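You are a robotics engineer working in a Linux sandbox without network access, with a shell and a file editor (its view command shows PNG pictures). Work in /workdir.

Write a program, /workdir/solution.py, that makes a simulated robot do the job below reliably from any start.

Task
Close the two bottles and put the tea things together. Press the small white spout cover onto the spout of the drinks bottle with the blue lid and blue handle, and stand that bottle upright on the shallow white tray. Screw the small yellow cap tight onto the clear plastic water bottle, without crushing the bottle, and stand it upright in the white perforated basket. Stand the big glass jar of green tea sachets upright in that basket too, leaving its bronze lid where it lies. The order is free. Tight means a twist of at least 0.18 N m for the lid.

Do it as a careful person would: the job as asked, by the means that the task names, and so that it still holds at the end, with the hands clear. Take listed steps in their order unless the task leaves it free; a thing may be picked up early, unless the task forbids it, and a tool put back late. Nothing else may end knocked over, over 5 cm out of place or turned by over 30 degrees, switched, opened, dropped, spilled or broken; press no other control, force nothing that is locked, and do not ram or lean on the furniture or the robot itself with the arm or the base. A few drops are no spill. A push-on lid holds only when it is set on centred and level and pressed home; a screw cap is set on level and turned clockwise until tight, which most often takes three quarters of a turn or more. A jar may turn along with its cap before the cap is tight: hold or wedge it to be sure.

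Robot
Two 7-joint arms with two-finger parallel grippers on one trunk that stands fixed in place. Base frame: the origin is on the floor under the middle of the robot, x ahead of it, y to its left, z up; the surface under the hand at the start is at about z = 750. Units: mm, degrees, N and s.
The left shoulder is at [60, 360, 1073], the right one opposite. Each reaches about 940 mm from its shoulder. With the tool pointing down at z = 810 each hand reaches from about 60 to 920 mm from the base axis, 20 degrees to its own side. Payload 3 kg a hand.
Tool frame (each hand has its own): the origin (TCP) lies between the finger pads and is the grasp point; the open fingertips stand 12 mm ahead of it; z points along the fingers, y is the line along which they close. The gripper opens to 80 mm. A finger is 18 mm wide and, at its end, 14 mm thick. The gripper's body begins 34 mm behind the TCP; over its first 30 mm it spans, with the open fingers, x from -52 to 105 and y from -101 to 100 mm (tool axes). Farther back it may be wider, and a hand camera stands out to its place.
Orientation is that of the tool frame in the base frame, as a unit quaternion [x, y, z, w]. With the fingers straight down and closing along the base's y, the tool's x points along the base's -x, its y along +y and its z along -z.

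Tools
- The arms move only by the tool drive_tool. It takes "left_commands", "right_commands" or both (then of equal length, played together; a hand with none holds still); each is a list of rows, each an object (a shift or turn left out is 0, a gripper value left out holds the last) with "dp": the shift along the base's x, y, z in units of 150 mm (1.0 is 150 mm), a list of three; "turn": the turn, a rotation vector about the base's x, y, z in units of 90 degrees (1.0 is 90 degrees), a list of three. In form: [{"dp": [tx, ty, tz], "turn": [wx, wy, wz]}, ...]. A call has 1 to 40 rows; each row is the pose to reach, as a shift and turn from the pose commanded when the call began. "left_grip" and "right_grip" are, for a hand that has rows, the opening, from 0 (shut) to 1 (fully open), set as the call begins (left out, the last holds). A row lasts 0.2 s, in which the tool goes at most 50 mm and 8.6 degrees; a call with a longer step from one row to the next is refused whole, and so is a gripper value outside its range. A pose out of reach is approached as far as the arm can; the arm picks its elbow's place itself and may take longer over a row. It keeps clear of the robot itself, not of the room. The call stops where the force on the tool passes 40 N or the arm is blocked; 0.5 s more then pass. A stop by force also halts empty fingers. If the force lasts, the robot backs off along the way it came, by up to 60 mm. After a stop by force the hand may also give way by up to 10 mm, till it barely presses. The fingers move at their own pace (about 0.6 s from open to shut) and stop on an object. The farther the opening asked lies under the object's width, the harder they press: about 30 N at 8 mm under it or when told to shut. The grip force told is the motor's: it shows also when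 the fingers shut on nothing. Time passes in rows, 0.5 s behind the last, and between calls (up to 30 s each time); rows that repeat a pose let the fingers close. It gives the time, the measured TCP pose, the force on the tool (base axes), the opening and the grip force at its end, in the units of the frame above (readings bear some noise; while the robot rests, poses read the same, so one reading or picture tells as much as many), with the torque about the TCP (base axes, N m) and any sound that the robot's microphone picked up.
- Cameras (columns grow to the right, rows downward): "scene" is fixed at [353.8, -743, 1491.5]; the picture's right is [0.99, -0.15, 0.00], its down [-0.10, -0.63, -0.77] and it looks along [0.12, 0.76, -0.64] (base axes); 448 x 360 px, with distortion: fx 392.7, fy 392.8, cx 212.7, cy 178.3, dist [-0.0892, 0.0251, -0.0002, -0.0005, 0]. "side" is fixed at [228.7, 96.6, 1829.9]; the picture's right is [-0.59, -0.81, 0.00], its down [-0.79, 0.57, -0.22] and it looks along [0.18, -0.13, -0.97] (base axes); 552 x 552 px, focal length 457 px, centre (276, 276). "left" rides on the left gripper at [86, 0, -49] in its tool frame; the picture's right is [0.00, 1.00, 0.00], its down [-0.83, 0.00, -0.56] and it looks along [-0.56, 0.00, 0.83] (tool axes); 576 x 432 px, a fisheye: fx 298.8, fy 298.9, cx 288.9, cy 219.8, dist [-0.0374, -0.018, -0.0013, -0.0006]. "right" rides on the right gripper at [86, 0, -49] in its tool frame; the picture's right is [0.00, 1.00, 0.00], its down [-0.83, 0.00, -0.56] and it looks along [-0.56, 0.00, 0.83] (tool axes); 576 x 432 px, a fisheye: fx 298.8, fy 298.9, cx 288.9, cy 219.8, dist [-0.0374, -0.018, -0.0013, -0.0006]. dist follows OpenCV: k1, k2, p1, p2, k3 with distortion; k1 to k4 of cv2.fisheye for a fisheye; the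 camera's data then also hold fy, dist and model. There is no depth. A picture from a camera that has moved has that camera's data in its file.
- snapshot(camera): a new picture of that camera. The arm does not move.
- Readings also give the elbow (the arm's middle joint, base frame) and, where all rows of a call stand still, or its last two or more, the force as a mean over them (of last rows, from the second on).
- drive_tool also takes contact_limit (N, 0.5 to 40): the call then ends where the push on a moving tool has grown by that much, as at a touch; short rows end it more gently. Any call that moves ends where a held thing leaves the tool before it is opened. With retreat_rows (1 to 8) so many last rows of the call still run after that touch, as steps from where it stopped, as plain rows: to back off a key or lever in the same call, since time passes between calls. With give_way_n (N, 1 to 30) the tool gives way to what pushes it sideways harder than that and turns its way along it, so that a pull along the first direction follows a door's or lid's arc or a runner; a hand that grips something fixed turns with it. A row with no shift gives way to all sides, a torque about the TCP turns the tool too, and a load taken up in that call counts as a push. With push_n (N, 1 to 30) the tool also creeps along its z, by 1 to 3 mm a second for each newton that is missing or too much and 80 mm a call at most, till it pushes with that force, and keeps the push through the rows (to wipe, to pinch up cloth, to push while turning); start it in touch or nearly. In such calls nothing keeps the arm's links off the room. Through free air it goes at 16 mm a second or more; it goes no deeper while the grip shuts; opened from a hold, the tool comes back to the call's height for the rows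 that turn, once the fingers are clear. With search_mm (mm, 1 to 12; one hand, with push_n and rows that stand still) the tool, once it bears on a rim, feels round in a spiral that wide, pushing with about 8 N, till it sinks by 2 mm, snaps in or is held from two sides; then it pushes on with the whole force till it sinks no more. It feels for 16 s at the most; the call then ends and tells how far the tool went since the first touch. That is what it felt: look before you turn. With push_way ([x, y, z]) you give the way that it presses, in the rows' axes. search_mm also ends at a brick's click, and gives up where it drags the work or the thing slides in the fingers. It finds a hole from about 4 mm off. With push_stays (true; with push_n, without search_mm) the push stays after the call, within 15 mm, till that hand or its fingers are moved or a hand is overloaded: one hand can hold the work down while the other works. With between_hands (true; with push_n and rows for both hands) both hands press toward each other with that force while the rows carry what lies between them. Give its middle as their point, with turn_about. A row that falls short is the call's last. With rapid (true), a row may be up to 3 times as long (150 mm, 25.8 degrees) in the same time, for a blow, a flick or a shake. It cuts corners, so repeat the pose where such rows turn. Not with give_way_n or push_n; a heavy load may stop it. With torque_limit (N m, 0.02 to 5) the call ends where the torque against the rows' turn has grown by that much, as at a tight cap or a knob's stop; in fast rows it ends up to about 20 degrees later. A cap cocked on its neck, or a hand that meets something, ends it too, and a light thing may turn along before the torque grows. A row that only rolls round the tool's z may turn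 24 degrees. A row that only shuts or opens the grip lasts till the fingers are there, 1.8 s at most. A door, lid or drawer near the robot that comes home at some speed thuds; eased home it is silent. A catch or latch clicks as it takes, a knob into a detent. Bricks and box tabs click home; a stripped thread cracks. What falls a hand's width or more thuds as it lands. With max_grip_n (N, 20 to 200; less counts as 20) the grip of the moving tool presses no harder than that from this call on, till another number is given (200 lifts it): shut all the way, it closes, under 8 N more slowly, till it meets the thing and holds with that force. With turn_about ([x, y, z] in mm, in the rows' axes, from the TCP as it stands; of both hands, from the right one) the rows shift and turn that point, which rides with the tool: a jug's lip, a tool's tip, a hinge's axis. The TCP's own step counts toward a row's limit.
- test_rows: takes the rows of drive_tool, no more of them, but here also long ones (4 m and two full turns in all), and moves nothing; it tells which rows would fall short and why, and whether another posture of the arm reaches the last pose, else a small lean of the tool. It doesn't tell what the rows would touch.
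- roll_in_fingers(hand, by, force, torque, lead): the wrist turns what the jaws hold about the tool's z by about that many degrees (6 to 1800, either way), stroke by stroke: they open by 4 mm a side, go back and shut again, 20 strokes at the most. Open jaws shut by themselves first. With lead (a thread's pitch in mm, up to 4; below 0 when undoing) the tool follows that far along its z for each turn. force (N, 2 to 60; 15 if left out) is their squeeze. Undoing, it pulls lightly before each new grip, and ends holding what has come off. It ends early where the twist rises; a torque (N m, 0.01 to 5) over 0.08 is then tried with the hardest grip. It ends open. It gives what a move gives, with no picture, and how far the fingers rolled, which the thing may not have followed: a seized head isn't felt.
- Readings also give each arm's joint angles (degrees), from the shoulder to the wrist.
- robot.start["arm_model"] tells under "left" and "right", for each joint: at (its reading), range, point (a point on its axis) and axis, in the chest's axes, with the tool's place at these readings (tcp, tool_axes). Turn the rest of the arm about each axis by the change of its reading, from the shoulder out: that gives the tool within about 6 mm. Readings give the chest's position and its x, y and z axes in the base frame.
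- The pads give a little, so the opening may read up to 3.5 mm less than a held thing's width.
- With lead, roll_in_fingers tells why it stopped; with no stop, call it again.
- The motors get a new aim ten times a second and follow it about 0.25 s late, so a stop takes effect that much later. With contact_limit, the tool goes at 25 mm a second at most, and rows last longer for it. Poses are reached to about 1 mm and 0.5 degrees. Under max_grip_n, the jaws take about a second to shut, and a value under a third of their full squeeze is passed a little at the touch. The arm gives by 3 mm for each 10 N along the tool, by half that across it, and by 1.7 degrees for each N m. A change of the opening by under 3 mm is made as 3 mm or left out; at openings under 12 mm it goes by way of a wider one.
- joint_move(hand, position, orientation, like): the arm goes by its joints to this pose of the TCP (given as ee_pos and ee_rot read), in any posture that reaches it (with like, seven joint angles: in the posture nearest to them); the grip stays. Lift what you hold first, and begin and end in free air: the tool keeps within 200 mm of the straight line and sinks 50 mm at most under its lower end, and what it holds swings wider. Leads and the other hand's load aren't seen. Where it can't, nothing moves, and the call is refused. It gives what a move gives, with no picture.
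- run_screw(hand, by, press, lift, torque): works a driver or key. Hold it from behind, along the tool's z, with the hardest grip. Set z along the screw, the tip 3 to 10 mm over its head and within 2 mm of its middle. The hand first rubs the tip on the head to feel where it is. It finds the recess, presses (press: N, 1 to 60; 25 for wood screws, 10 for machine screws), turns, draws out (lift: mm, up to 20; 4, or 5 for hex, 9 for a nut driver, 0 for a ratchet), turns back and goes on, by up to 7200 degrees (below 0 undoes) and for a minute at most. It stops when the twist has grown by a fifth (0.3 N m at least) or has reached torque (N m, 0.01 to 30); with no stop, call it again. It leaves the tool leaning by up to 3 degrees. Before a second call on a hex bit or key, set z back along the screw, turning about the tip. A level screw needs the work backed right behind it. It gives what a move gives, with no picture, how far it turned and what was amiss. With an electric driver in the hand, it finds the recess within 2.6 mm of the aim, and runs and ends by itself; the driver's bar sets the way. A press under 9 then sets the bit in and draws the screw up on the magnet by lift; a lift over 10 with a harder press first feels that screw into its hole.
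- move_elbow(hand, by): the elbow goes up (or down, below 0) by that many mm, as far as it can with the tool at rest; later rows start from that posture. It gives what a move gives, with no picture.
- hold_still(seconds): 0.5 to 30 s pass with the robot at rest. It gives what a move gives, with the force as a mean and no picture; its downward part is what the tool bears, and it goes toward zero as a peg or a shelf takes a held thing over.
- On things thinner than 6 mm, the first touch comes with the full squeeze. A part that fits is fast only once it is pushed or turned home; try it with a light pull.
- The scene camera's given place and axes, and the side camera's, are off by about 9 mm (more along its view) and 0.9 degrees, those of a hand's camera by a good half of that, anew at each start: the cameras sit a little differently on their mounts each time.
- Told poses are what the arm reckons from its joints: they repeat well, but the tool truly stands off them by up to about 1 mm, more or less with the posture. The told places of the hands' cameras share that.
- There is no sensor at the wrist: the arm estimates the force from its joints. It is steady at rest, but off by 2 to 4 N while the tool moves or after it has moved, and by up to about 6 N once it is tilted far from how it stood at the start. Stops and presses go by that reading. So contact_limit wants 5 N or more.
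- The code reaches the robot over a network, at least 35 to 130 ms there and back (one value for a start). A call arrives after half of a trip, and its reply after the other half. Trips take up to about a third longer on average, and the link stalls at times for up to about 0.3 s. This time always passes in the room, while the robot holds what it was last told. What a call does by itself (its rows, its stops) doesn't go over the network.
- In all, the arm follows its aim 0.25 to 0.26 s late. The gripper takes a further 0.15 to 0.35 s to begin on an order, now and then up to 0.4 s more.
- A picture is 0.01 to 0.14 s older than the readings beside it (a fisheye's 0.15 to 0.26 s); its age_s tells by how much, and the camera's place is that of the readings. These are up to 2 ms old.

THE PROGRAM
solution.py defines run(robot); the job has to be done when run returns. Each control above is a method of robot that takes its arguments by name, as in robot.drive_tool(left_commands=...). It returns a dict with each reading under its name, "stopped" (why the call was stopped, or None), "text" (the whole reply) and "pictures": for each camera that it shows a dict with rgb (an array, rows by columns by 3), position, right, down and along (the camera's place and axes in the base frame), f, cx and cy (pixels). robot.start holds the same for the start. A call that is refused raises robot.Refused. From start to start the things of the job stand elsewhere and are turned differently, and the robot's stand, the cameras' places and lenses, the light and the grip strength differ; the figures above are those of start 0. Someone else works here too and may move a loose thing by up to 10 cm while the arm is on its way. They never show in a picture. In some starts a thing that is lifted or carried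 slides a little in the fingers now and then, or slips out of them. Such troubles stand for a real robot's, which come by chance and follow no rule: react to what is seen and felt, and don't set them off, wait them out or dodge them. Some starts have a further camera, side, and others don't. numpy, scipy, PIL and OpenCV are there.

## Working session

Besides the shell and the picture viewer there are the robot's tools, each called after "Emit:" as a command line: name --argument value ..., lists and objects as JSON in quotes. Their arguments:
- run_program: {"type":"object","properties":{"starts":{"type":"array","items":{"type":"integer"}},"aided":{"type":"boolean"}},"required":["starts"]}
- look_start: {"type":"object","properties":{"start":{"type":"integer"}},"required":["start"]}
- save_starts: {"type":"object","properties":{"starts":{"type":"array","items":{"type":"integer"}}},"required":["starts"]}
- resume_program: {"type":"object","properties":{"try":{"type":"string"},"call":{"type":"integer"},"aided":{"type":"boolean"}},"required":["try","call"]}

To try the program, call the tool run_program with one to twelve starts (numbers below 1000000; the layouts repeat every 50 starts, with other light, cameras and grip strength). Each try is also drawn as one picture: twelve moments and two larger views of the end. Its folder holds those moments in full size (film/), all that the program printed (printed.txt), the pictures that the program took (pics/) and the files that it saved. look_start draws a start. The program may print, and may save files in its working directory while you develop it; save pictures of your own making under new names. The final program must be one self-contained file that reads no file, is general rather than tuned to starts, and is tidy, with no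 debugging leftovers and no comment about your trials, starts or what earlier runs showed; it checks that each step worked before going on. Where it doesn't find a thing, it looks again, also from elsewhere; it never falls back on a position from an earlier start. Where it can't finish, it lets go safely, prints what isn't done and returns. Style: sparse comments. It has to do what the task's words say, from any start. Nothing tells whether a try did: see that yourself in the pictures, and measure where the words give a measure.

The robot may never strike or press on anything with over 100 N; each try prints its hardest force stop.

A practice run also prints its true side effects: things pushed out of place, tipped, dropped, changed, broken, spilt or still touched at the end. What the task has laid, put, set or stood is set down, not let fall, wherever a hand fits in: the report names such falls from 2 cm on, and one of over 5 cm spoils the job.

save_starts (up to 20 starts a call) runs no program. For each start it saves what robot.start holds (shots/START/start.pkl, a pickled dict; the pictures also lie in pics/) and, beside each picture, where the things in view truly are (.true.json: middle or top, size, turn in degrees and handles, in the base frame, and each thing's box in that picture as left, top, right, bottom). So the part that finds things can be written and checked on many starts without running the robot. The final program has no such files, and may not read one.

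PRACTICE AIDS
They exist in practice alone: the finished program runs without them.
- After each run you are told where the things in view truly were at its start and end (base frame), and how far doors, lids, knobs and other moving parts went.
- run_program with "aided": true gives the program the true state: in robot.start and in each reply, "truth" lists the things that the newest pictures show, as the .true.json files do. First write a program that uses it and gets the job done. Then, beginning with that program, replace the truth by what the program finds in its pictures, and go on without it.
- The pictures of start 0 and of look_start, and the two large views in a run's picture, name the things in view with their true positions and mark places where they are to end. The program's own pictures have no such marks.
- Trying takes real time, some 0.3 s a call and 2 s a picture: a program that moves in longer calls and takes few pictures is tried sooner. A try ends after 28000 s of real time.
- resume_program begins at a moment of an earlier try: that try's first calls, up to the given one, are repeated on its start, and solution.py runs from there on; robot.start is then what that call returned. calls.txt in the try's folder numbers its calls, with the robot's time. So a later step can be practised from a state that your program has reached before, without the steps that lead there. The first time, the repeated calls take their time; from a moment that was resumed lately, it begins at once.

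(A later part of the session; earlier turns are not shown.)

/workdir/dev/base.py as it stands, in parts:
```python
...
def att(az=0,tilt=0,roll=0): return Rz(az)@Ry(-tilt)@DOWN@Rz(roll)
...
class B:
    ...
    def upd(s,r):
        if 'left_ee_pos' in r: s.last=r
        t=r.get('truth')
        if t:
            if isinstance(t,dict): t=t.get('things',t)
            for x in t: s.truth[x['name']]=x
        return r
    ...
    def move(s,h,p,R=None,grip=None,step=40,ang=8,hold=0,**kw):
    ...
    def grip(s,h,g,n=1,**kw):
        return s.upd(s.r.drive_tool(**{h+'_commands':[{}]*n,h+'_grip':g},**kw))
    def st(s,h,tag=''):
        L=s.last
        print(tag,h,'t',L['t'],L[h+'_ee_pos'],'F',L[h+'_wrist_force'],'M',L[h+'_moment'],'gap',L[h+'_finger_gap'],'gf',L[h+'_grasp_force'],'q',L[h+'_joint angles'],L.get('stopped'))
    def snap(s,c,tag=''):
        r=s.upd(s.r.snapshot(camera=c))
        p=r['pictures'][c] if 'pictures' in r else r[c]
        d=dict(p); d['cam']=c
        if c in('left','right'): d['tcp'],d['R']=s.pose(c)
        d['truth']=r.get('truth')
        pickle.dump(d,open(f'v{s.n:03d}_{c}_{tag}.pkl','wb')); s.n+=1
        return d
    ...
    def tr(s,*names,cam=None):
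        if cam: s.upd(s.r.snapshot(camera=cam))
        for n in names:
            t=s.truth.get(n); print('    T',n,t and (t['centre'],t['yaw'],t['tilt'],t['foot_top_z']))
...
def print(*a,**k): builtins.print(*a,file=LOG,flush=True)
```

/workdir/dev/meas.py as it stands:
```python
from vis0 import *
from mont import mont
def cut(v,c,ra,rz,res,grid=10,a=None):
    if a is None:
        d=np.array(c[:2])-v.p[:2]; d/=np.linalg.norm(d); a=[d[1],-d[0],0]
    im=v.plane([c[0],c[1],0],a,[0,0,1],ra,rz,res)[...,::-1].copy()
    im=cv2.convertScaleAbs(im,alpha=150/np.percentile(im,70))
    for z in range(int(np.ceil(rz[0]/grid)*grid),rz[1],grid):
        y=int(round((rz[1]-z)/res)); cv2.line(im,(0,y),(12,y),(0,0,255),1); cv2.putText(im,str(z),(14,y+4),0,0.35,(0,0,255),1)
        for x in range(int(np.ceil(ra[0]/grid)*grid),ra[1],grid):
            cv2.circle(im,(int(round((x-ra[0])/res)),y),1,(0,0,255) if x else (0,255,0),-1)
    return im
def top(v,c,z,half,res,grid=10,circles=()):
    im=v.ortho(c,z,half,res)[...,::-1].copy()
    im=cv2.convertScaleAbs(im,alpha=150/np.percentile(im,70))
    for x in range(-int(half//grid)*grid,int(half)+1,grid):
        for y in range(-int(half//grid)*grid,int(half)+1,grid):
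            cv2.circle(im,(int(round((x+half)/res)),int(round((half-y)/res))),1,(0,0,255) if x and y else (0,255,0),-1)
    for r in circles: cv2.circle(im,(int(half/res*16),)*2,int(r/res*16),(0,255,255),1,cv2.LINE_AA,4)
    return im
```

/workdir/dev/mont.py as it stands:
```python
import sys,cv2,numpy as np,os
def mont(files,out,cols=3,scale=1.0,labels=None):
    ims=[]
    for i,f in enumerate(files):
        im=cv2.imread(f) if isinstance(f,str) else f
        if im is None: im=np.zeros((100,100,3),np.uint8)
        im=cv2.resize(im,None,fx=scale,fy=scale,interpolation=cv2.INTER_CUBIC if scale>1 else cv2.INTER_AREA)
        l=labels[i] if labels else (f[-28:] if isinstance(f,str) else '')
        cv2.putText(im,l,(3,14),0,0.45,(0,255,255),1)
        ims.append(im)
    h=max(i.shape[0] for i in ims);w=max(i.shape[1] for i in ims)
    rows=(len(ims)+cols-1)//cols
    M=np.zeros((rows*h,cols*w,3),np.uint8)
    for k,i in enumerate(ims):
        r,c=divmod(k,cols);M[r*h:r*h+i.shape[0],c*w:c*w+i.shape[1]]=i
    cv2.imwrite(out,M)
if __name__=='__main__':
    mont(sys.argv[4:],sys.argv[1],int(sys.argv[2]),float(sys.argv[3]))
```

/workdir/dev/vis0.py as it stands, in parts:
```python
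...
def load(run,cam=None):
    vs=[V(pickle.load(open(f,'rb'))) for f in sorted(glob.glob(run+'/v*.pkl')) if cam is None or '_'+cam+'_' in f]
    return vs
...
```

View /workdir/view/a.png

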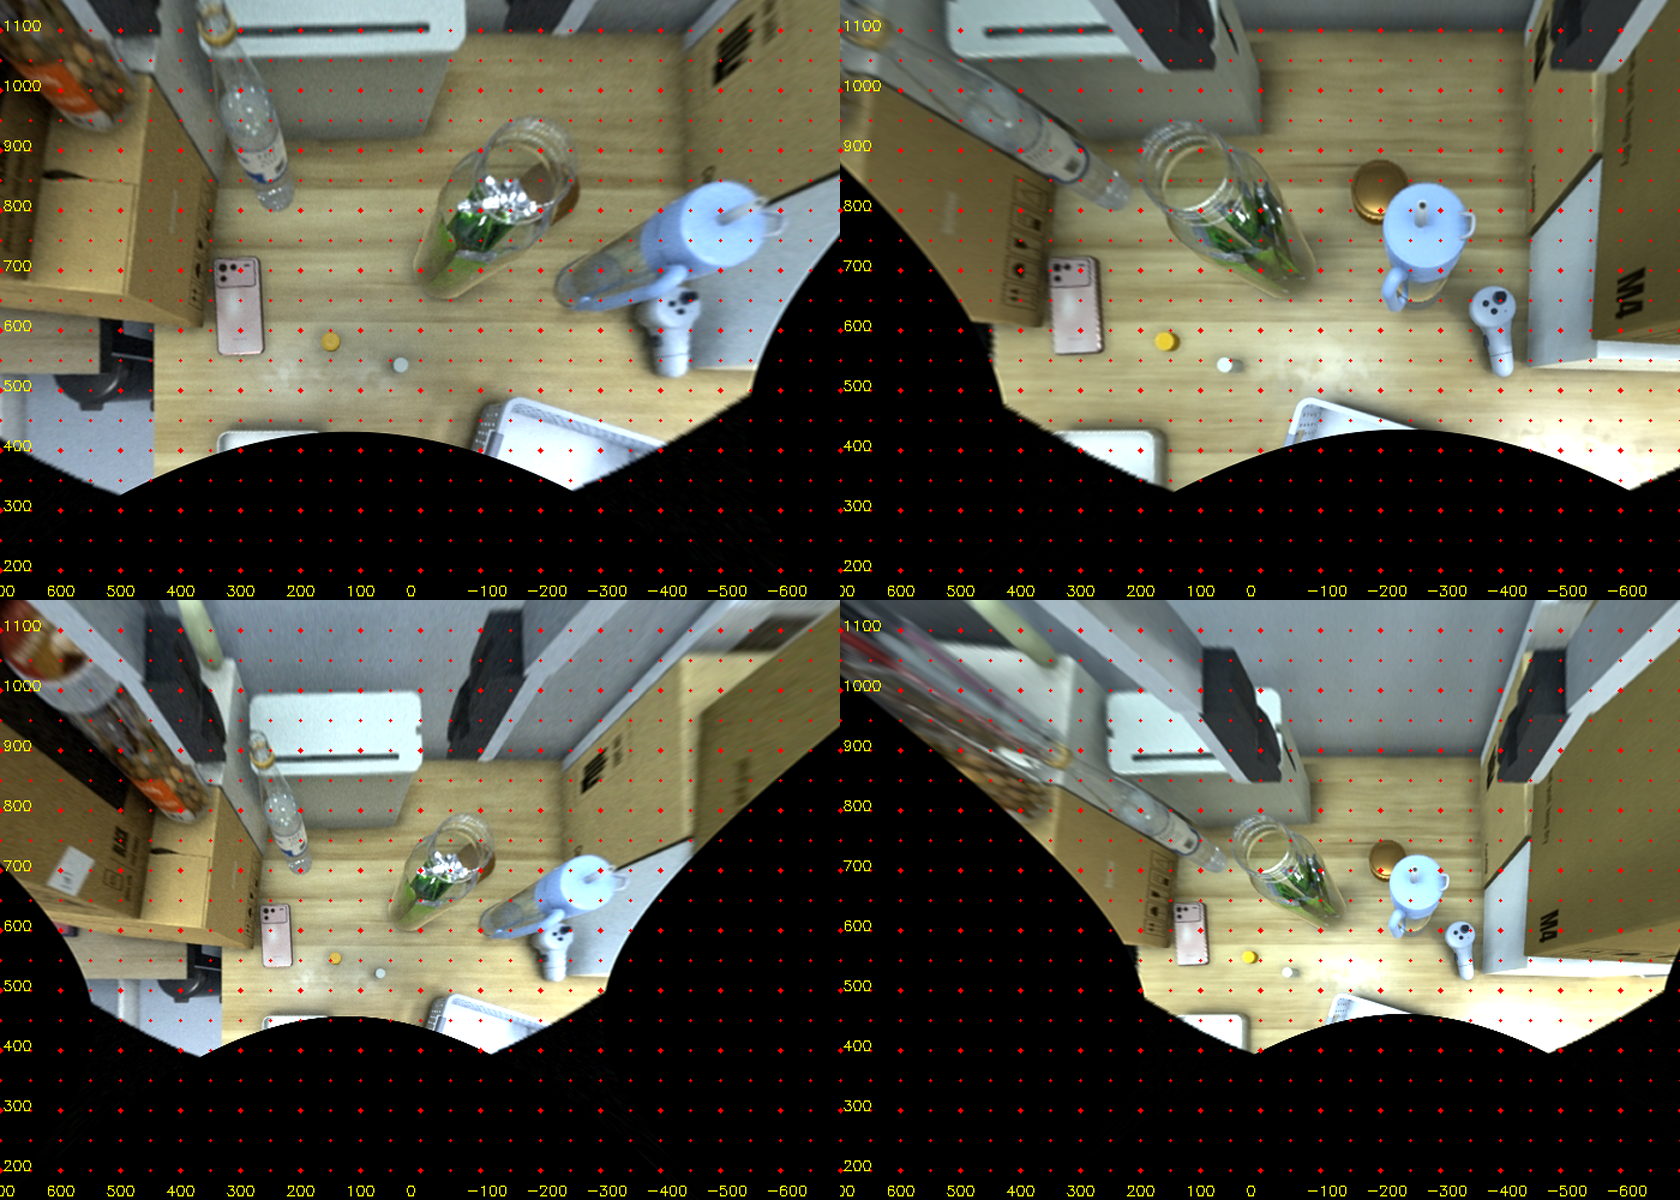

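```bash
cd /workdir; cat > dev/kin.py <<'E'
import numpy as np, cv2
from scipy.spatial.transform import Rotation as Rot

def unit(v): return v/np.linalg.norm(v,axis=-1,keepdims=True)
HAND_BALLS=np.array([(0,y,z,r) for y in(-78,-40,0,40,78) for z,r in((-57,26),(-86,31))]+[(91,0,-65,21),(55,0,-80,12),(-40,0,-60,22),(0,-92,-110,16),(-22,68,-138,24),(22,68,-138,24),(0,0,-132,48)],float)
class Arm:
    def __init__(s,model,chest):
        s.q0=np.radians(model['at']); s.lo,s.hi=np.radians(model['range']).T
        s.pt=np.array(model['point'],float)+chest; s.ax=unit(np.array(model['axis'],float))
        s.tcp=np.array(model['tcp'],float)+chest
        s.R=Rot.from_matrix(np.array(model['tool_axes']).T).as_matrix()
        K=np.cross(np.eye(3),s.ax[:,None]); s.K=K; s.K2=K@K
        sh,up,el,wr=s.pt[0],s.pt[2],s.pt[3],s.pt[4]
        a4,a6=(a*np.sign(a[1]) for a in(s.ax[3],s.ax[5])); fore=s.ax[4]*np.sign(s.ax[4]@(wr-el)); z=s.R[:,2]
        B=[(2,sh+(up-sh)*k,66) for k in(0.3,0.55,0.8)]+[(3,el+a4*k,62) for k in(-55,0,55)]
        B+=[(4,wr-fore*k,62) for k in(300,240)]+[(4,wr-fore*180+a6*45,52)]+[(4,wr-fore*k+a6*88,36) for k in(125,70)]
        B+=[(4,wr+a6*70,60),(5,wr,58)]+[(5,s.tcp-z*k,r) for k,r in((255,50),(215,54),(170,48))]
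        B+=[(6,s.tcp+s.R@b[:3],b[3]) for b in HAND_BALLS]
        s.link=np.array([b[0] for b in B]); s.balls=np.array([b[1] for b in B]); s.radii=np.array([b[2] for b in B],float)
    def frames(s,q):
        d=(q-s.q0)[...,None,None]; J=np.eye(3)+np.sin(d)*s.K+(1-np.cos(d))*s.K2
        R=np.empty(J.shape); t=np.empty(J.shape[:-1]); r=np.eye(3); o=np.zeros(3)
        for i in range(7):
            j=J[...,i,:,:]; o=o+(r@(s.pt[i]-j@s.pt[i])[...,None])[...,0]; r=r@j
            R[...,i,:,:]=r; t[...,i,:]=o
        return R,t
    def fk(s,q):
        R,t=s.frames(q); return R[...,6,:,:]@s.tcp+t[...,6,:],R[...,6,:,:]@s.R
    def spheres(s,q):
        R,t=s.frames(q); return (R[...,s.link,:,:]@s.balls[...,None])[...,0]+t[...,s.link,:]
    def ik(s,p,G,q,iters=25):
        p=np.atleast_2d(p); G=np.broadcast_to(G,(len(p),3,3)); q=np.array(np.broadcast_to(q,(len(p),7)))
        for _ in range(iters+1):
            R,t=s.frames(q); tcp=R[:,6]@s.tcp+t[:,6]
            e=np.c_[p-tcp,300*Rot.from_matrix(G@(R[:,6]@s.R).transpose(0,2,1)).as_rotvec()]
            err=np.linalg.norm(e,axis=1)
            if _==iters or err.max()<0.3: break
            ax=(R@s.ax[...,None])[...,0]; pt=(R@s.pt[...,None])[...,0]+t
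            J=np.concatenate([np.cross(ax,tcp[:,None]-pt),300*ax],2)
            w=np.clip(np.minimum(q-s.lo,s.hi-q)/0.25,0.05,1)[...,None]
            e*=np.minimum(1,100/(err+1e-9))[:,None]
            dq=(J*w)@np.linalg.solve(J.transpose(0,2,1)@(J*w)+400*np.eye(6),e[...,None])
            q=np.clip(q+dq[...,0],s.lo,s.hi)
        return q,err
E
cat > dev/t1.py <<'E'
from meas import *
from kin import *
ims=[]
for st,cam in((0,'scene'),(0,'side'),(10,'scene'),(9,'scene')):
    d=pickle.load(open(f'shots/{st}/start.pkl','rb')); P=d[cam]; im=cv2.resize(P['rgb'][...,::-1],None,fx=1.4,fy=1.4)
    for h in('left','right'):
        a=Arm(d['arm_model'][h],np.array(d['chest position']))
        S=a.spheres(a.q0); c=(S-P['position'])@np.array([P['right'],P['down'],P['along']]).T
        m=c[:,:2]/c[:,2:]; r2=(m**2).sum(1,keepdims=True); k=P.get('dist',[0,0]); k=[0,0] if k is None else k; m=m*(1+k[0]*r2+k[1]*r2**2)
        for u,r,z in zip(m*P['f']+[P['cx'],P['cy']],a.radii,c[:,2]):
            if z>100: cv2.circle(im,tuple(np.int32(u*1.4)),int(1.4*r*P['f']/z),(0,0,255),1)
    ims.append(im[:560])
mont(ims,'view/a.png',2,1)
d=pickle.load(open(f'shots/0/start.pkl','rb'))
a=Arm(d['arm_model']['right'],np.array(d['chest position']))
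print(a.fk(np.radians([34.0, -26.1, -28.3, 139.6, 49.4, 65.0, -105.0])))
from base import att
for az in(30,45,60,75,90):
  for W in([560,170,868],[500,50,868]):
    q=a.q0
    for k in np.linspace(0,1,12):
        q,e=a.ik(a.tcp*(1-k)+np.array(W)*k,att(az*k,80*k),q)
    S=a.spheres(q)[0]; print(az,W,np.degrees(q[0]).round(),e.round(1),(S[:,2]-a.radii)[:16].min().round())
E
python3 dev/t1.py; rm -f log.txt
```

```text
Traceback (most recent call last):
  File "/workdir/dev/t1.py", line 5, in <module>
    d=pickle.load(open(f'shots/{st}/start.pkl','rb')); P=d[cam]; im=cv2.resize(P['rgb'][...,::-1],None,fx=1.4,fy=1.4)
                                                         ~^^^^^
KeyError: 'scene'
```

View /workdir/view/a.png

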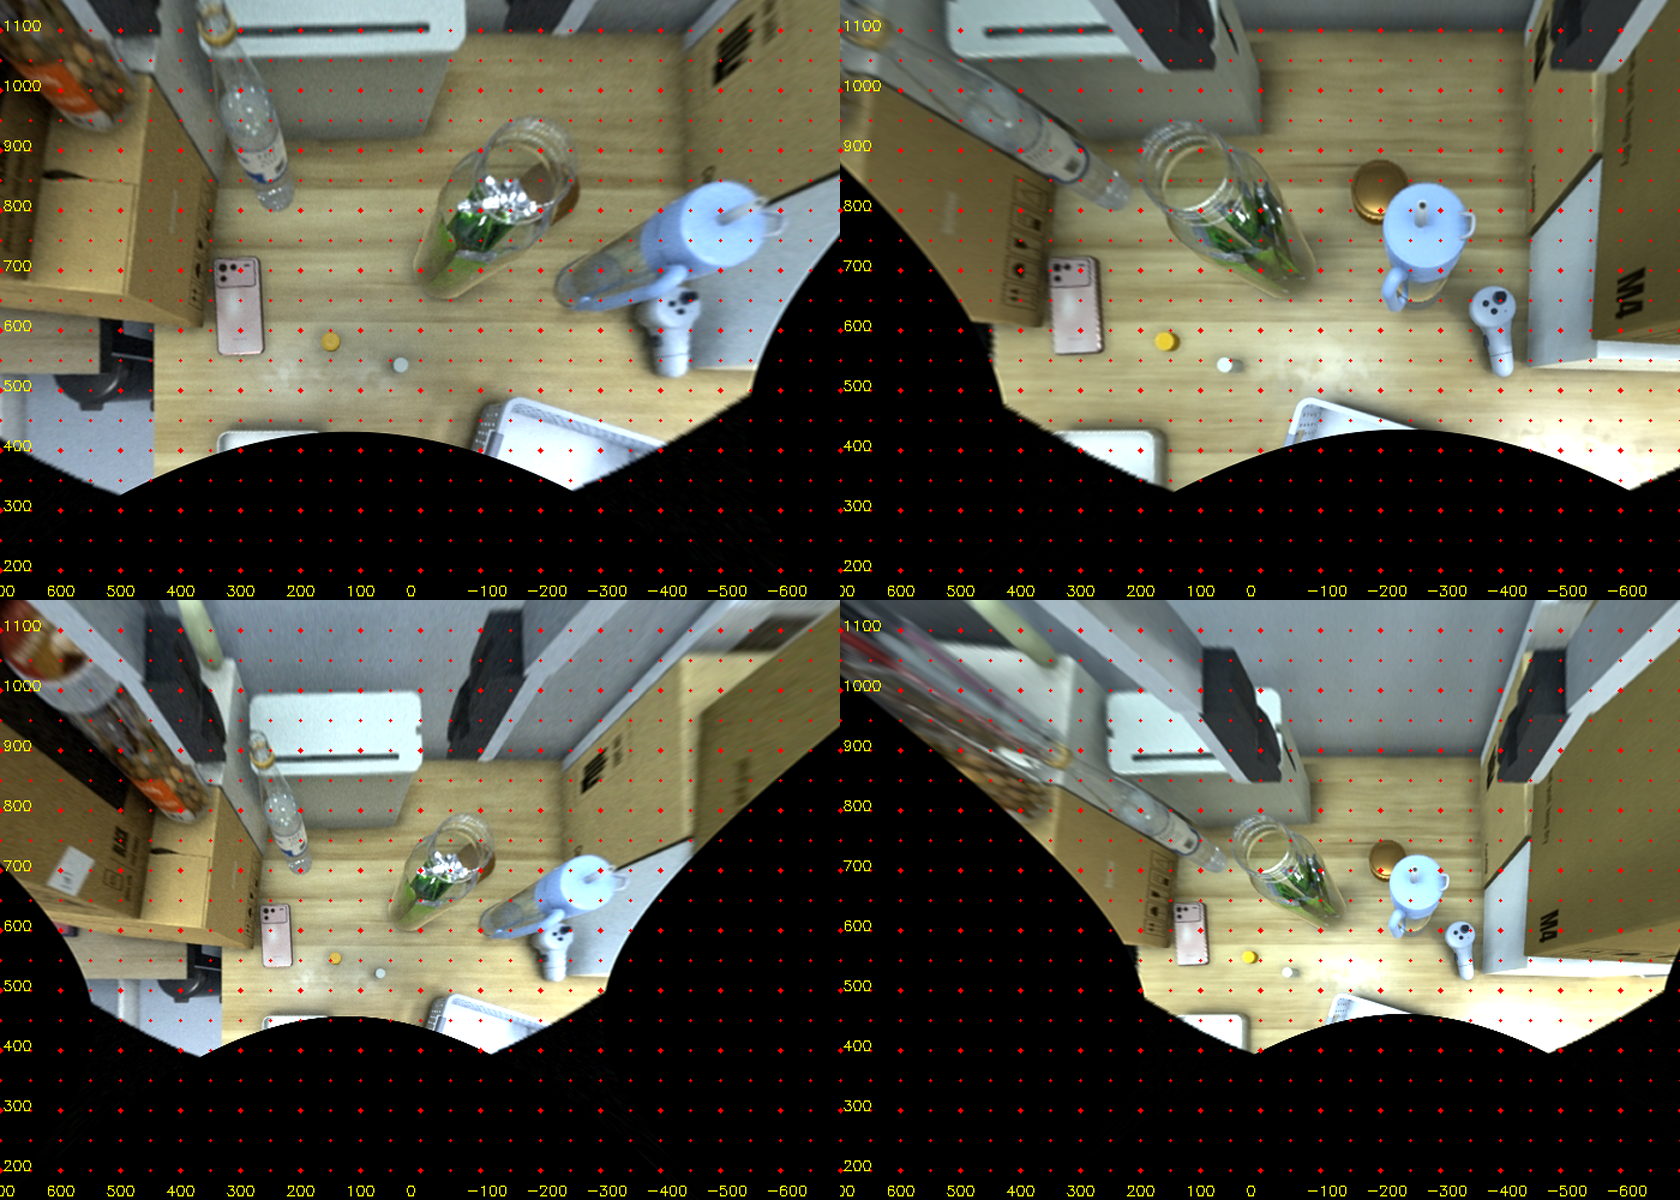

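```bash
cd /workdir; sed -i "s/P=d\[cam\]/P=d['pictures'][cam]/; s/^from base import att/att=lambda az,t: Rot.from_euler('ZY',[az,-t],degrees=True).as_matrix()@np.diag([-1.,1,-1])/" dev/t1.py; python3 dev/t1.py
```

```text
(array([ 479.82, -200.5 , 1160.4 ]), array([[-0.  , -1.  , -0.  ],
       [-0.56,  0.  ,  0.83],
       [-0.83,  0.  , -0.56]]))
30 [560, 170, 868] [  -6.   67.   60.  111. -164.   63.  119.] [41.7] 840.0
30 [500, 50, 868] [ -27.   61.   65.  138. -164.   70.  119.] [78.5] 851.0
45 [560, 170, 868] [ -11.   70.   62.  108. -164.   44.  119.] [94.1] 845.0
45 [500, 50, 868] [-122.  -42.  164.  142.   -1.  -33.   11.] [302.4] 803.0
60 [560, 170, 868] [-12.  99.  74. 110. -14. -33. -84.] [42.] 842.0
60 [500, 50, 868] [-36.  99.  68. 137. -16. -33. -91.] [66.1] 850.0
75 [560, 170, 868] [-16.  96.  67. 108. -37. -21. -61.] [0.1] 804.0
75 [500, 50, 868] [  52.   29.  -20.  132.  136.   71. -159.] [0.1] 849.0
90 [560, 170, 868] [  18.   47.   23.  100.  106.   50. -152.] [0.2] 849.0
90 [500, 50, 868] [  43.   32.  -14.  126.  116.   76. -156.] [0.1] 849.0
```

View /workdir/view/a.png

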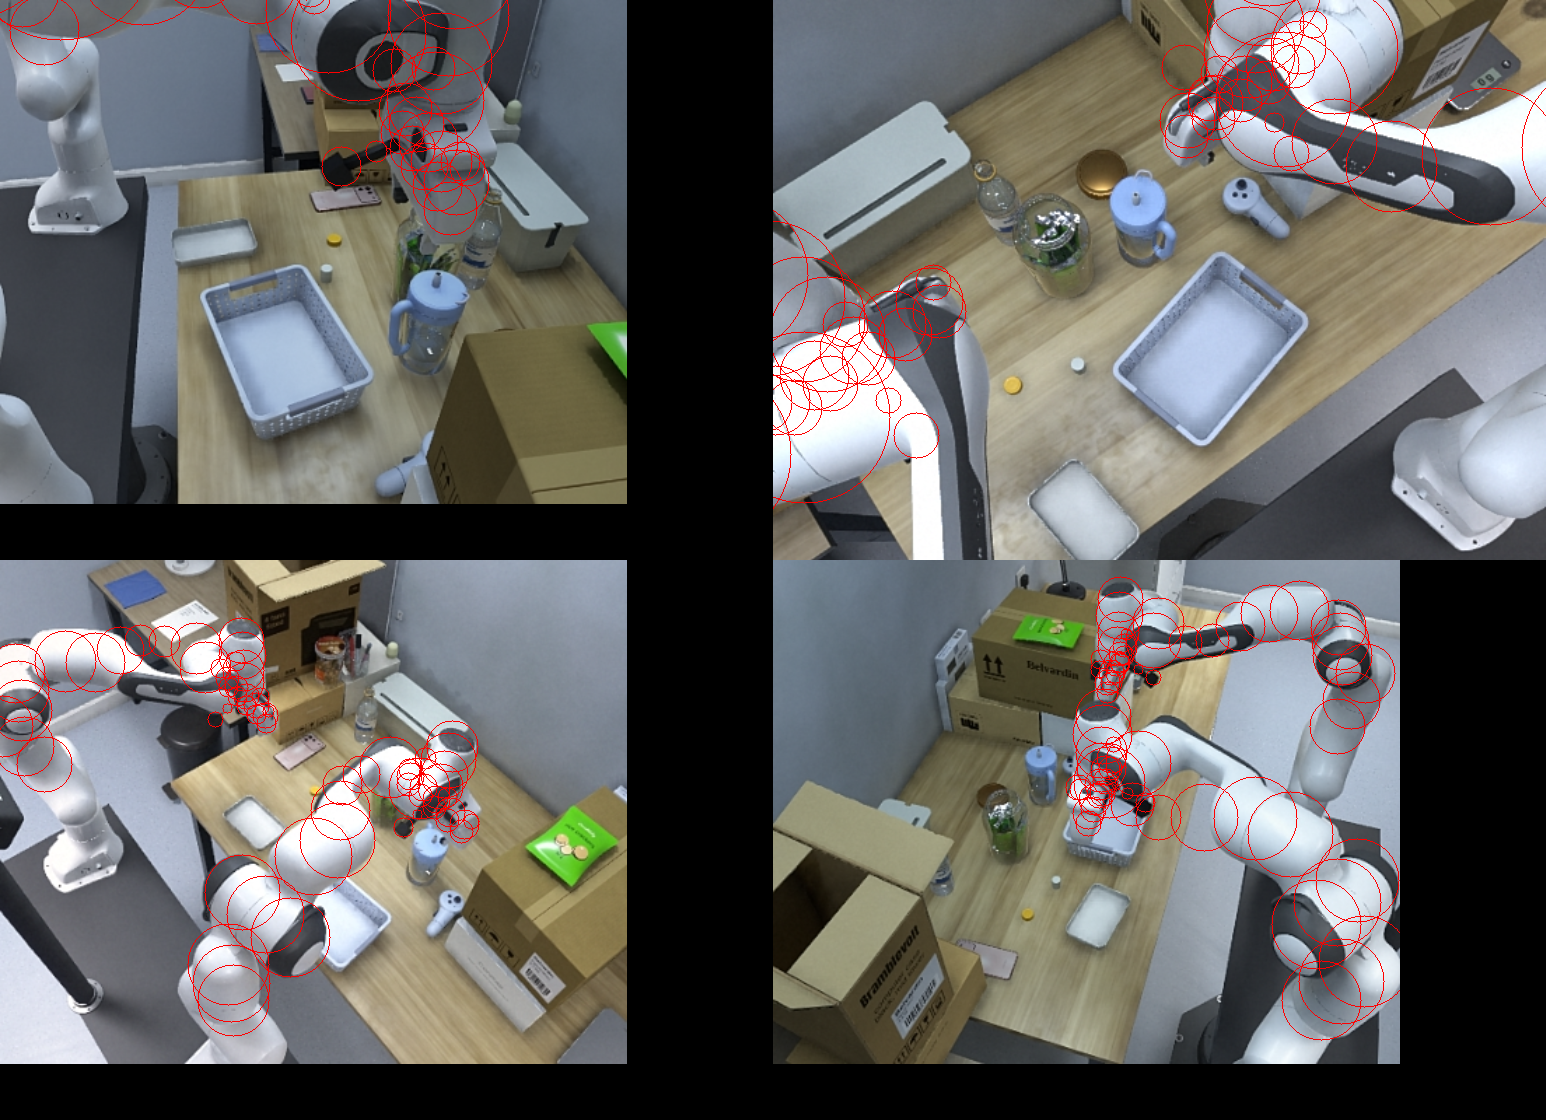

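```bash
cd /workdir; sed -i "s/a4,a6=(a\*np.sign(a\[1\]) for/a4,a6=(a*np.sign(-a[1]*sh[1]) for/; s/(0,-92,-110,16),(-22,68,-138,24),(22,68,-138,24),(0,0,-132,48)\]/(0,0,-132,48)]+[(x,y,-135,26) for x in(-20,20) for y in(-70,70)]/" dev/kin.py
cat > dev/e5.py <<'E'
def run(robot):
    b=B(robot); h='right'
    b.move('left',[420,250,1200],att()); b.move('left',[330,430,1150],att())
    b.move(h,[520,-100,1100],att(-10)); R=att(-30)
    b.move(h,[540,40,1050],R,grip=0.55); b.move(h,[540,40,830],R,hold=1); b.snap(h,'cover')
    b.move(h,[540,40,776],R,contact_limit=8); b.st(h,'down')
    b.grip(h,0,5); b.st(h,'shut'); b.snap(h,'cover')
    b.move(h,[540,40,1030],R); b.tr('white spout cover',cam=h)
    p=np.array([661.3,-171,0]); R=att(0)
    b.move(h,p+[0,0,1030],R,hold=1); b.snap(h,'above')
    b.move(h,p+[0,0,985],R,hold=1); b.snap(h,'above'); b.tr('white spout cover')
    r=b.move(h,p+[0,0,940],R,contact_limit=5,step=5); b.st(h,'touch'); b.snap(h,'touch'); b.tr('white spout cover','blue bottle lid')
    for f in(8,15,22,30):
        r=b.upd(robot.drive_tool(right_commands=[{}]*8,push_n=f)); b.st(h,f'push{f}'); b.tr('white spout cover','blue bottle lid'); print(r['text'].split('\n')[-1])
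    b.snap(h,'pushed')
    b.grip(h,0.55,4); b.move(h,p+[0,0,1000],R,hold=1); b.tr('white spout cover',cam=h)
    b.move(h,[450,-250,1100],att())
    h='left'; p=np.array([823,-7,0.]); R=att(-25,10); W=np.array([480,200,0.])
    b.move(h,[600,150,1100],R); b.move(h,p+[0,0,1030],R,grip=0.7)
    b.move(h,p+[0,0,957],R,contact_limit=8); b.st(h,'down')
    r=b.grip(h,0,5); b.move(h,p+[0,0,990],R); b.move(h,[800,150,990],R); b.move(h,W+[0,0,990],R,hold=2)
    r=b.move(h,W+[0,0,950],R,contact_limit=6); b.st(h,'set')
    b.grip(h,0.7,4); b.move(h,W+[0,0,1050]); b.tr('water bottle',cam=h)
    W=np.array(b.truth['water bottle']['centre'])*[1,1,0]
    R=att(-100); b.move(h,[580,150,1050],R,grip=0.65); b.move(h,[580,150,820],R,hold=1); b.snap(h,'cap')
    b.move(h,[580,150,764],R,contact_limit=8); b.st(h,'down'); b.grip(h,0,5); b.st(h,'shut'); b.snap(h,'cap')
    b.move(h,[580,150,1050],R); b.tr('lid',cam=h); b.move(h,[450,380,1150],att(0))
    h='right'; R=att(95,80); z=R[:,2]; g=W+[0,0,870]-5*z
    b.move(h,[480,-50,1080],att(95,20),grip=1); b.move(h,g-80*z+[0,0,100],R); b.st(h); b.move(h,g-45*z,R); b.move(h,g,R,contact_limit=6); b.st(h,'at'); b.snap(h,'side')
    b.grip(h,0,6,max_grip_n=20); b.st(h,'hold'); b.tr('water bottle',cam='side'); b.snap('scene')
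E
cat dev/base.py dev/e5.py > solution.py
```

```text
(no output)
```

Emit:
run_program --starts '[0]' --aided true

```text
start 0: the program ran to its end; ended at 89 s after 54 calls; force stops 0; side effects: spare water is still touched; spare water/cap is still touched; jar is still touched; picture: runs/007_start0/film.png
truly, at the start (base frame, mm): blue bottle lid middle [664.0, -179.0, 920.0], turned -168.0 degrees; water bottle middle [823.0, -7.0, 856.0], turned -68.0 degrees; blue drinks bottle middle [645.0, -182.0, 831.0], turned -168.0 degrees; shallow white tray middle [326.0, 175.0, 761.0], turned 6.0 degrees; white basket top [425.0, -151.0, 753.0], turned -76.0 degrees; big glass jar middle [705.0, -38.0, 850.0], turned -90.0 degrees; green bag of rice crackers middle [746.0, -520.0, 1145.0], turned -88.0 degrees; controller thumb stick middle [638.0, -380.0, 802.0], turned to 0.0 degrees (shut 0.0, open 22.0); controller grip button middle [579.0, -368.0, 770.0], slid to -0.0 (shut 0.0, open 3.0); game controller middle [589.0, -374.0, 773.0], turned -88.0 degrees; biscuit tub lid middle [817.0, 389.0, 1025.0], turned -90.0 degrees; white plastic basket middle [425.0, -151.0, 790.0], turned -76.0 degrees; tea sachet middle [673.0, -43.0, 822.0], turned -79.0 degrees; tea sachet middle [716.0, -67.0, 818.0], turned 31.0 degrees; big parcel middle [749.0, -595.0, 1015.0], turned -93.0 degrees; tea sachet middle [701.0, -44.0, 821.0], turned 79.0 degrees
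truly, at the end (base frame, mm): blue bottle lid middle [664.0, -179.0, 920.0], turned -168.0 degrees; water bottle middle [824.0, -2.0, 857.0], turned -68.0 degrees; blue drinks bottle middle [644.0, -182.0, 831.0], turned -168.0 degrees; shallow white tray middle [326.0, 175.0, 761.0], turned 6.0 degrees; white basket top [426.0, -150.0, 753.0], turned -76.0 degrees; big glass jar middle [703.0, -35.0, 850.0], turned -90.0 degrees; lid middle [450.0, 380.0, 1143.0], turned 10.0 degrees; tea sachet middle [726.0, -44.0, 818.0], turned 22.0 degrees; tea sachet middle [721.0, -32.0, 816.0], turned 35.0 degrees; tea sachet middle [713.0, -64.0, 818.0], turned 27.0 degrees; tea sachet middle [704.0, -31.0, 820.0], turned 76.0 degrees; tea sachet middle [698.0, -2.0, 818.0], turned -154.0 degrees; tea sachet middle [674.0, -23.0, 820.0], turned -82.0 degrees; tea sachet middle [659.0, -24.0, 819.0], turned 80.0 degrees; bronze jar lid middle [820.0, -200.0, 760.0], turned -90.0 degrees; cable box lid middle [974.0, 144.0, 865.0], turned -88.0 degrees
truly, parts that move: controller thumb stick turns from 0 (shut) to 22 (open) degrees: 0 at the start, 0 to 0 on the way, 0 at the end; controller grip button slides from 0 (shut) to 3 (open) mm: -0 at the start, -0 to -0 on the way, -0 at the end; controller menu button slides from 0 (shut) to 1 (open) mm: -0 at the start, -0 to -0 on the way, -0 at the end; controller power button slides from 0 (shut) to 1 (open) mm: -0 at the start, -0 to -0 on the way, -0 at the end
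```

```bash
cd /workdir; d=$(ls -d runs/* | tail -1); grep -v "^left_\|^right_\|^chest" $d/log.txt | sed 's/stopped in row/SIR/; s/(.*hand): the force on the tool changed.*/force/' | cut -c1-230; tail -1 $d/calls.txt; ls $d/pics/*.png | xargs -n1 basename | tr '\n' ' '
```

```text
  move right [540  40 776] err 19.2 SIR 2 force
down right t 10.9 [540.9, 40.1, 795.2] F [0.3, -0.2, 2.6] M [-0.24, 0.32, 0.04] gap 44.0 gf 0.1 q [26.6, 38.0, 13.3, 108.8, -14.7, 35.1, 79.5] SIR 2 force
shut right t 12.9 [540.1, 40.1, 795.3] F [0.3, -0.9, 0.5] M [-0.12, 0.3, 0.03] gap 0.0 gf 22.2 q [26.6, 38.0, 13.4, 108.9, -14.7, 35.1, 79.4] None
    T white spout cover ([540.0, 40.0, 765.0], -90.0, 0, [750.0, 781.0])
    T white spout cover ([540.0, 40.0, 765.0], -90.0, 0, [750.0, 781.0])
  move right [ 661.3 -171.   940. ] err 15.5 SIR 8 force
touch right t 21.0 [662.0, -170.3, 955.5] F [0.3, -1.0, 1.8] M [0.07, 0.14, 0.02] gap 0.0 gf 22.6 q [7.0, 21.7, 11.5, 107.2, -5.8, 51.8, 21.4] SIR 8 force
    T white spout cover ([540.0, 40.0, 765.0], -90.0, 0, [750.0, 781.0])
    T blue bottle lid ([664.0, -179.0, 920.0], -168.0, 0, [897.0, 943.0])
push8 right t 23.3 [662.2, -170.2, 955.4] F [-1.7, -1.8, 8.5] M [0.07, 0.17, 0.02] gap 0.0 gf 22.3 q [7.0, 21.8, 11.5, 107.2, -5.8, 51.6, 21.4] None
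    T white spout cover ([540.0, 40.0, 765.0], -90.0, 0, [750.0, 781.0])
    T blue bottle lid ([664.0, -179.0, 920.0], -168.0, 0, [897.0, 943.0])
push15 right t 25.6 [662.1, -170.2, 955.4] F [-0.8, -0.4, 14.4] M [-0.08, 0.28, 0.0] gap 0.0 gf 21.9 q [7.0, 21.7, 11.5, 107.3, -5.8, 51.4, 21.4] None
    T white spout cover ([540.0, 40.0, 765.0], -90.0, 0, [750.0, 781.0])
    T blue bottle lid ([664.0, -179.0, 920.0], -168.0, 0, [897.0, 943.0])
push22 right t 27.8 [662.2, -170.1, 955.3] F [-2.0, -1.0, 21.6] M [-0.09, 0.28, 0.0] gap 0.0 gf 22.8 q [7.0, 21.7, 11.4, 107.4, -5.9, 51.2, 21.5] None
    T white spout cover ([540.0, 40.0, 765.0], -90.0, 0, [750.0, 781.0])
    T blue bottle lid ([664.0, -179.0, 920.0], -168.0, 0, [897.0, 943.0])
push30 right t 30.0 [662.6, -170.0, 955.6] F [-4.8, -2.0, 30.7] M [-0.16, 0.36, 0.0] gap 0.0 gf 22.2 q [7.1, 21.8, 11.4, 107.3, -6.0, 51.1, 21.6] None
    T white spout cover ([540.0, 40.0, 765.0], -90.0, 0, [750.0, 781.0])
    T blue bottle lid ([665.0, -179.0, 920.0], -168.0, 0, [897.0, 943.0])
  move right [ 661.3 -171.  1000. ] err 18.4 None
    T white spout cover ([540.0, 40.0, 765.0], -90.0, 0, [750.0, 781.0])
  move left [ 823.   -7. 1030.] err 21.1 None
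  move left [823.  -7. 957.] err 37.2 None
down left t 44.2 [813.3, -0.6, 992.3] F [-0.8, 0.6, -0.8] M [-0.4, -0.09, 0.01] gap 56.1 gf 0.0 q [25.1, 67.1, 1.6, 26.2, -1.6, 76.2, 0.8] None
  move left [823.  -7. 990.] err 11.8 None
set left t 54.0 [480.2, 200.0, 950.0] F [1.7, -0.1, -0.2] M [-0.18, 0.14, 0.13] gap 0.0 gf 20.9 q [18.7, -9.0, 2.2, 152.4, 1.8, 26.7, -5.4] None
    T water bottle ([823.0, -7.0, 856.0], -68.0, 0, [750.0, 963.0])
down left t 66.3 [580.4, 150.1, 764.5] F [0.4, 0.7, -1.0] M [-0.25, 0.07, 0.05] gap 51.9 gf 0.1 q [24.2, 33.7, -2.0, 122.6, 3.2, 24.0, -80.4] None
shut left t 68.4 [580.3, 150.1, 764.4] F [0.6, 0.8, -0.5] M [-0.28, 0.09, 0.04] gap 30.8 gf 30.4 q [24.2, 33.7, -2.0, 122.6, 3.2, 23.9, -80.3] None
    T lid ([581.0, 149.0, 1041.0], -90.0, 1, [1035.0, 1048.0])
 right t 81.5 [830.8, -90.0, 985.1] F [0.2, 1.6, 0.9] M [-0.22, 0.17, 0.23] gap 79.9 gf 0.1 q [3.5, 66.6, 4.5, 45.7, 76.6, 84.3, -111.3] None
  move right [823.4 -11.9 870.9] err 35.6 None
at right t 83.9 [824.3, -46.8, 878.1] F [-0.3, 1.0, -0.7] M [-0.07, -0.11, 0.31] gap 79.9 gf 0.0 q [7.2, 87.0, 6.9, 24.6, 75.3, 81.5, -110.6] None
hold right t 88.6 [824.9, -46.1, 877.8] F [-0.7, -0.2, 0.8] M [-0.09, -0.04, 0.36] gap 0.0 gf 0.4 q [7.3, 88.3, 7.5, 22.5, 74.6, 81.4, -109.6] None
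    T water bottle ([824.0, -2.0, 857.0], -68.0, 3, [749.0, 966.0])
54 88.8 s snapshot
000_left.png 000_right.png 000_scene.png 000_side.png 007_right.png 011_right.png 013_right.png 015_right.png 018_right.png 020_right.png 026_right.png 030_right.png 046_left.png 050_left.png 053_left.png 056_left.png 064_right.png 067_side.png 068_scene.png 
```

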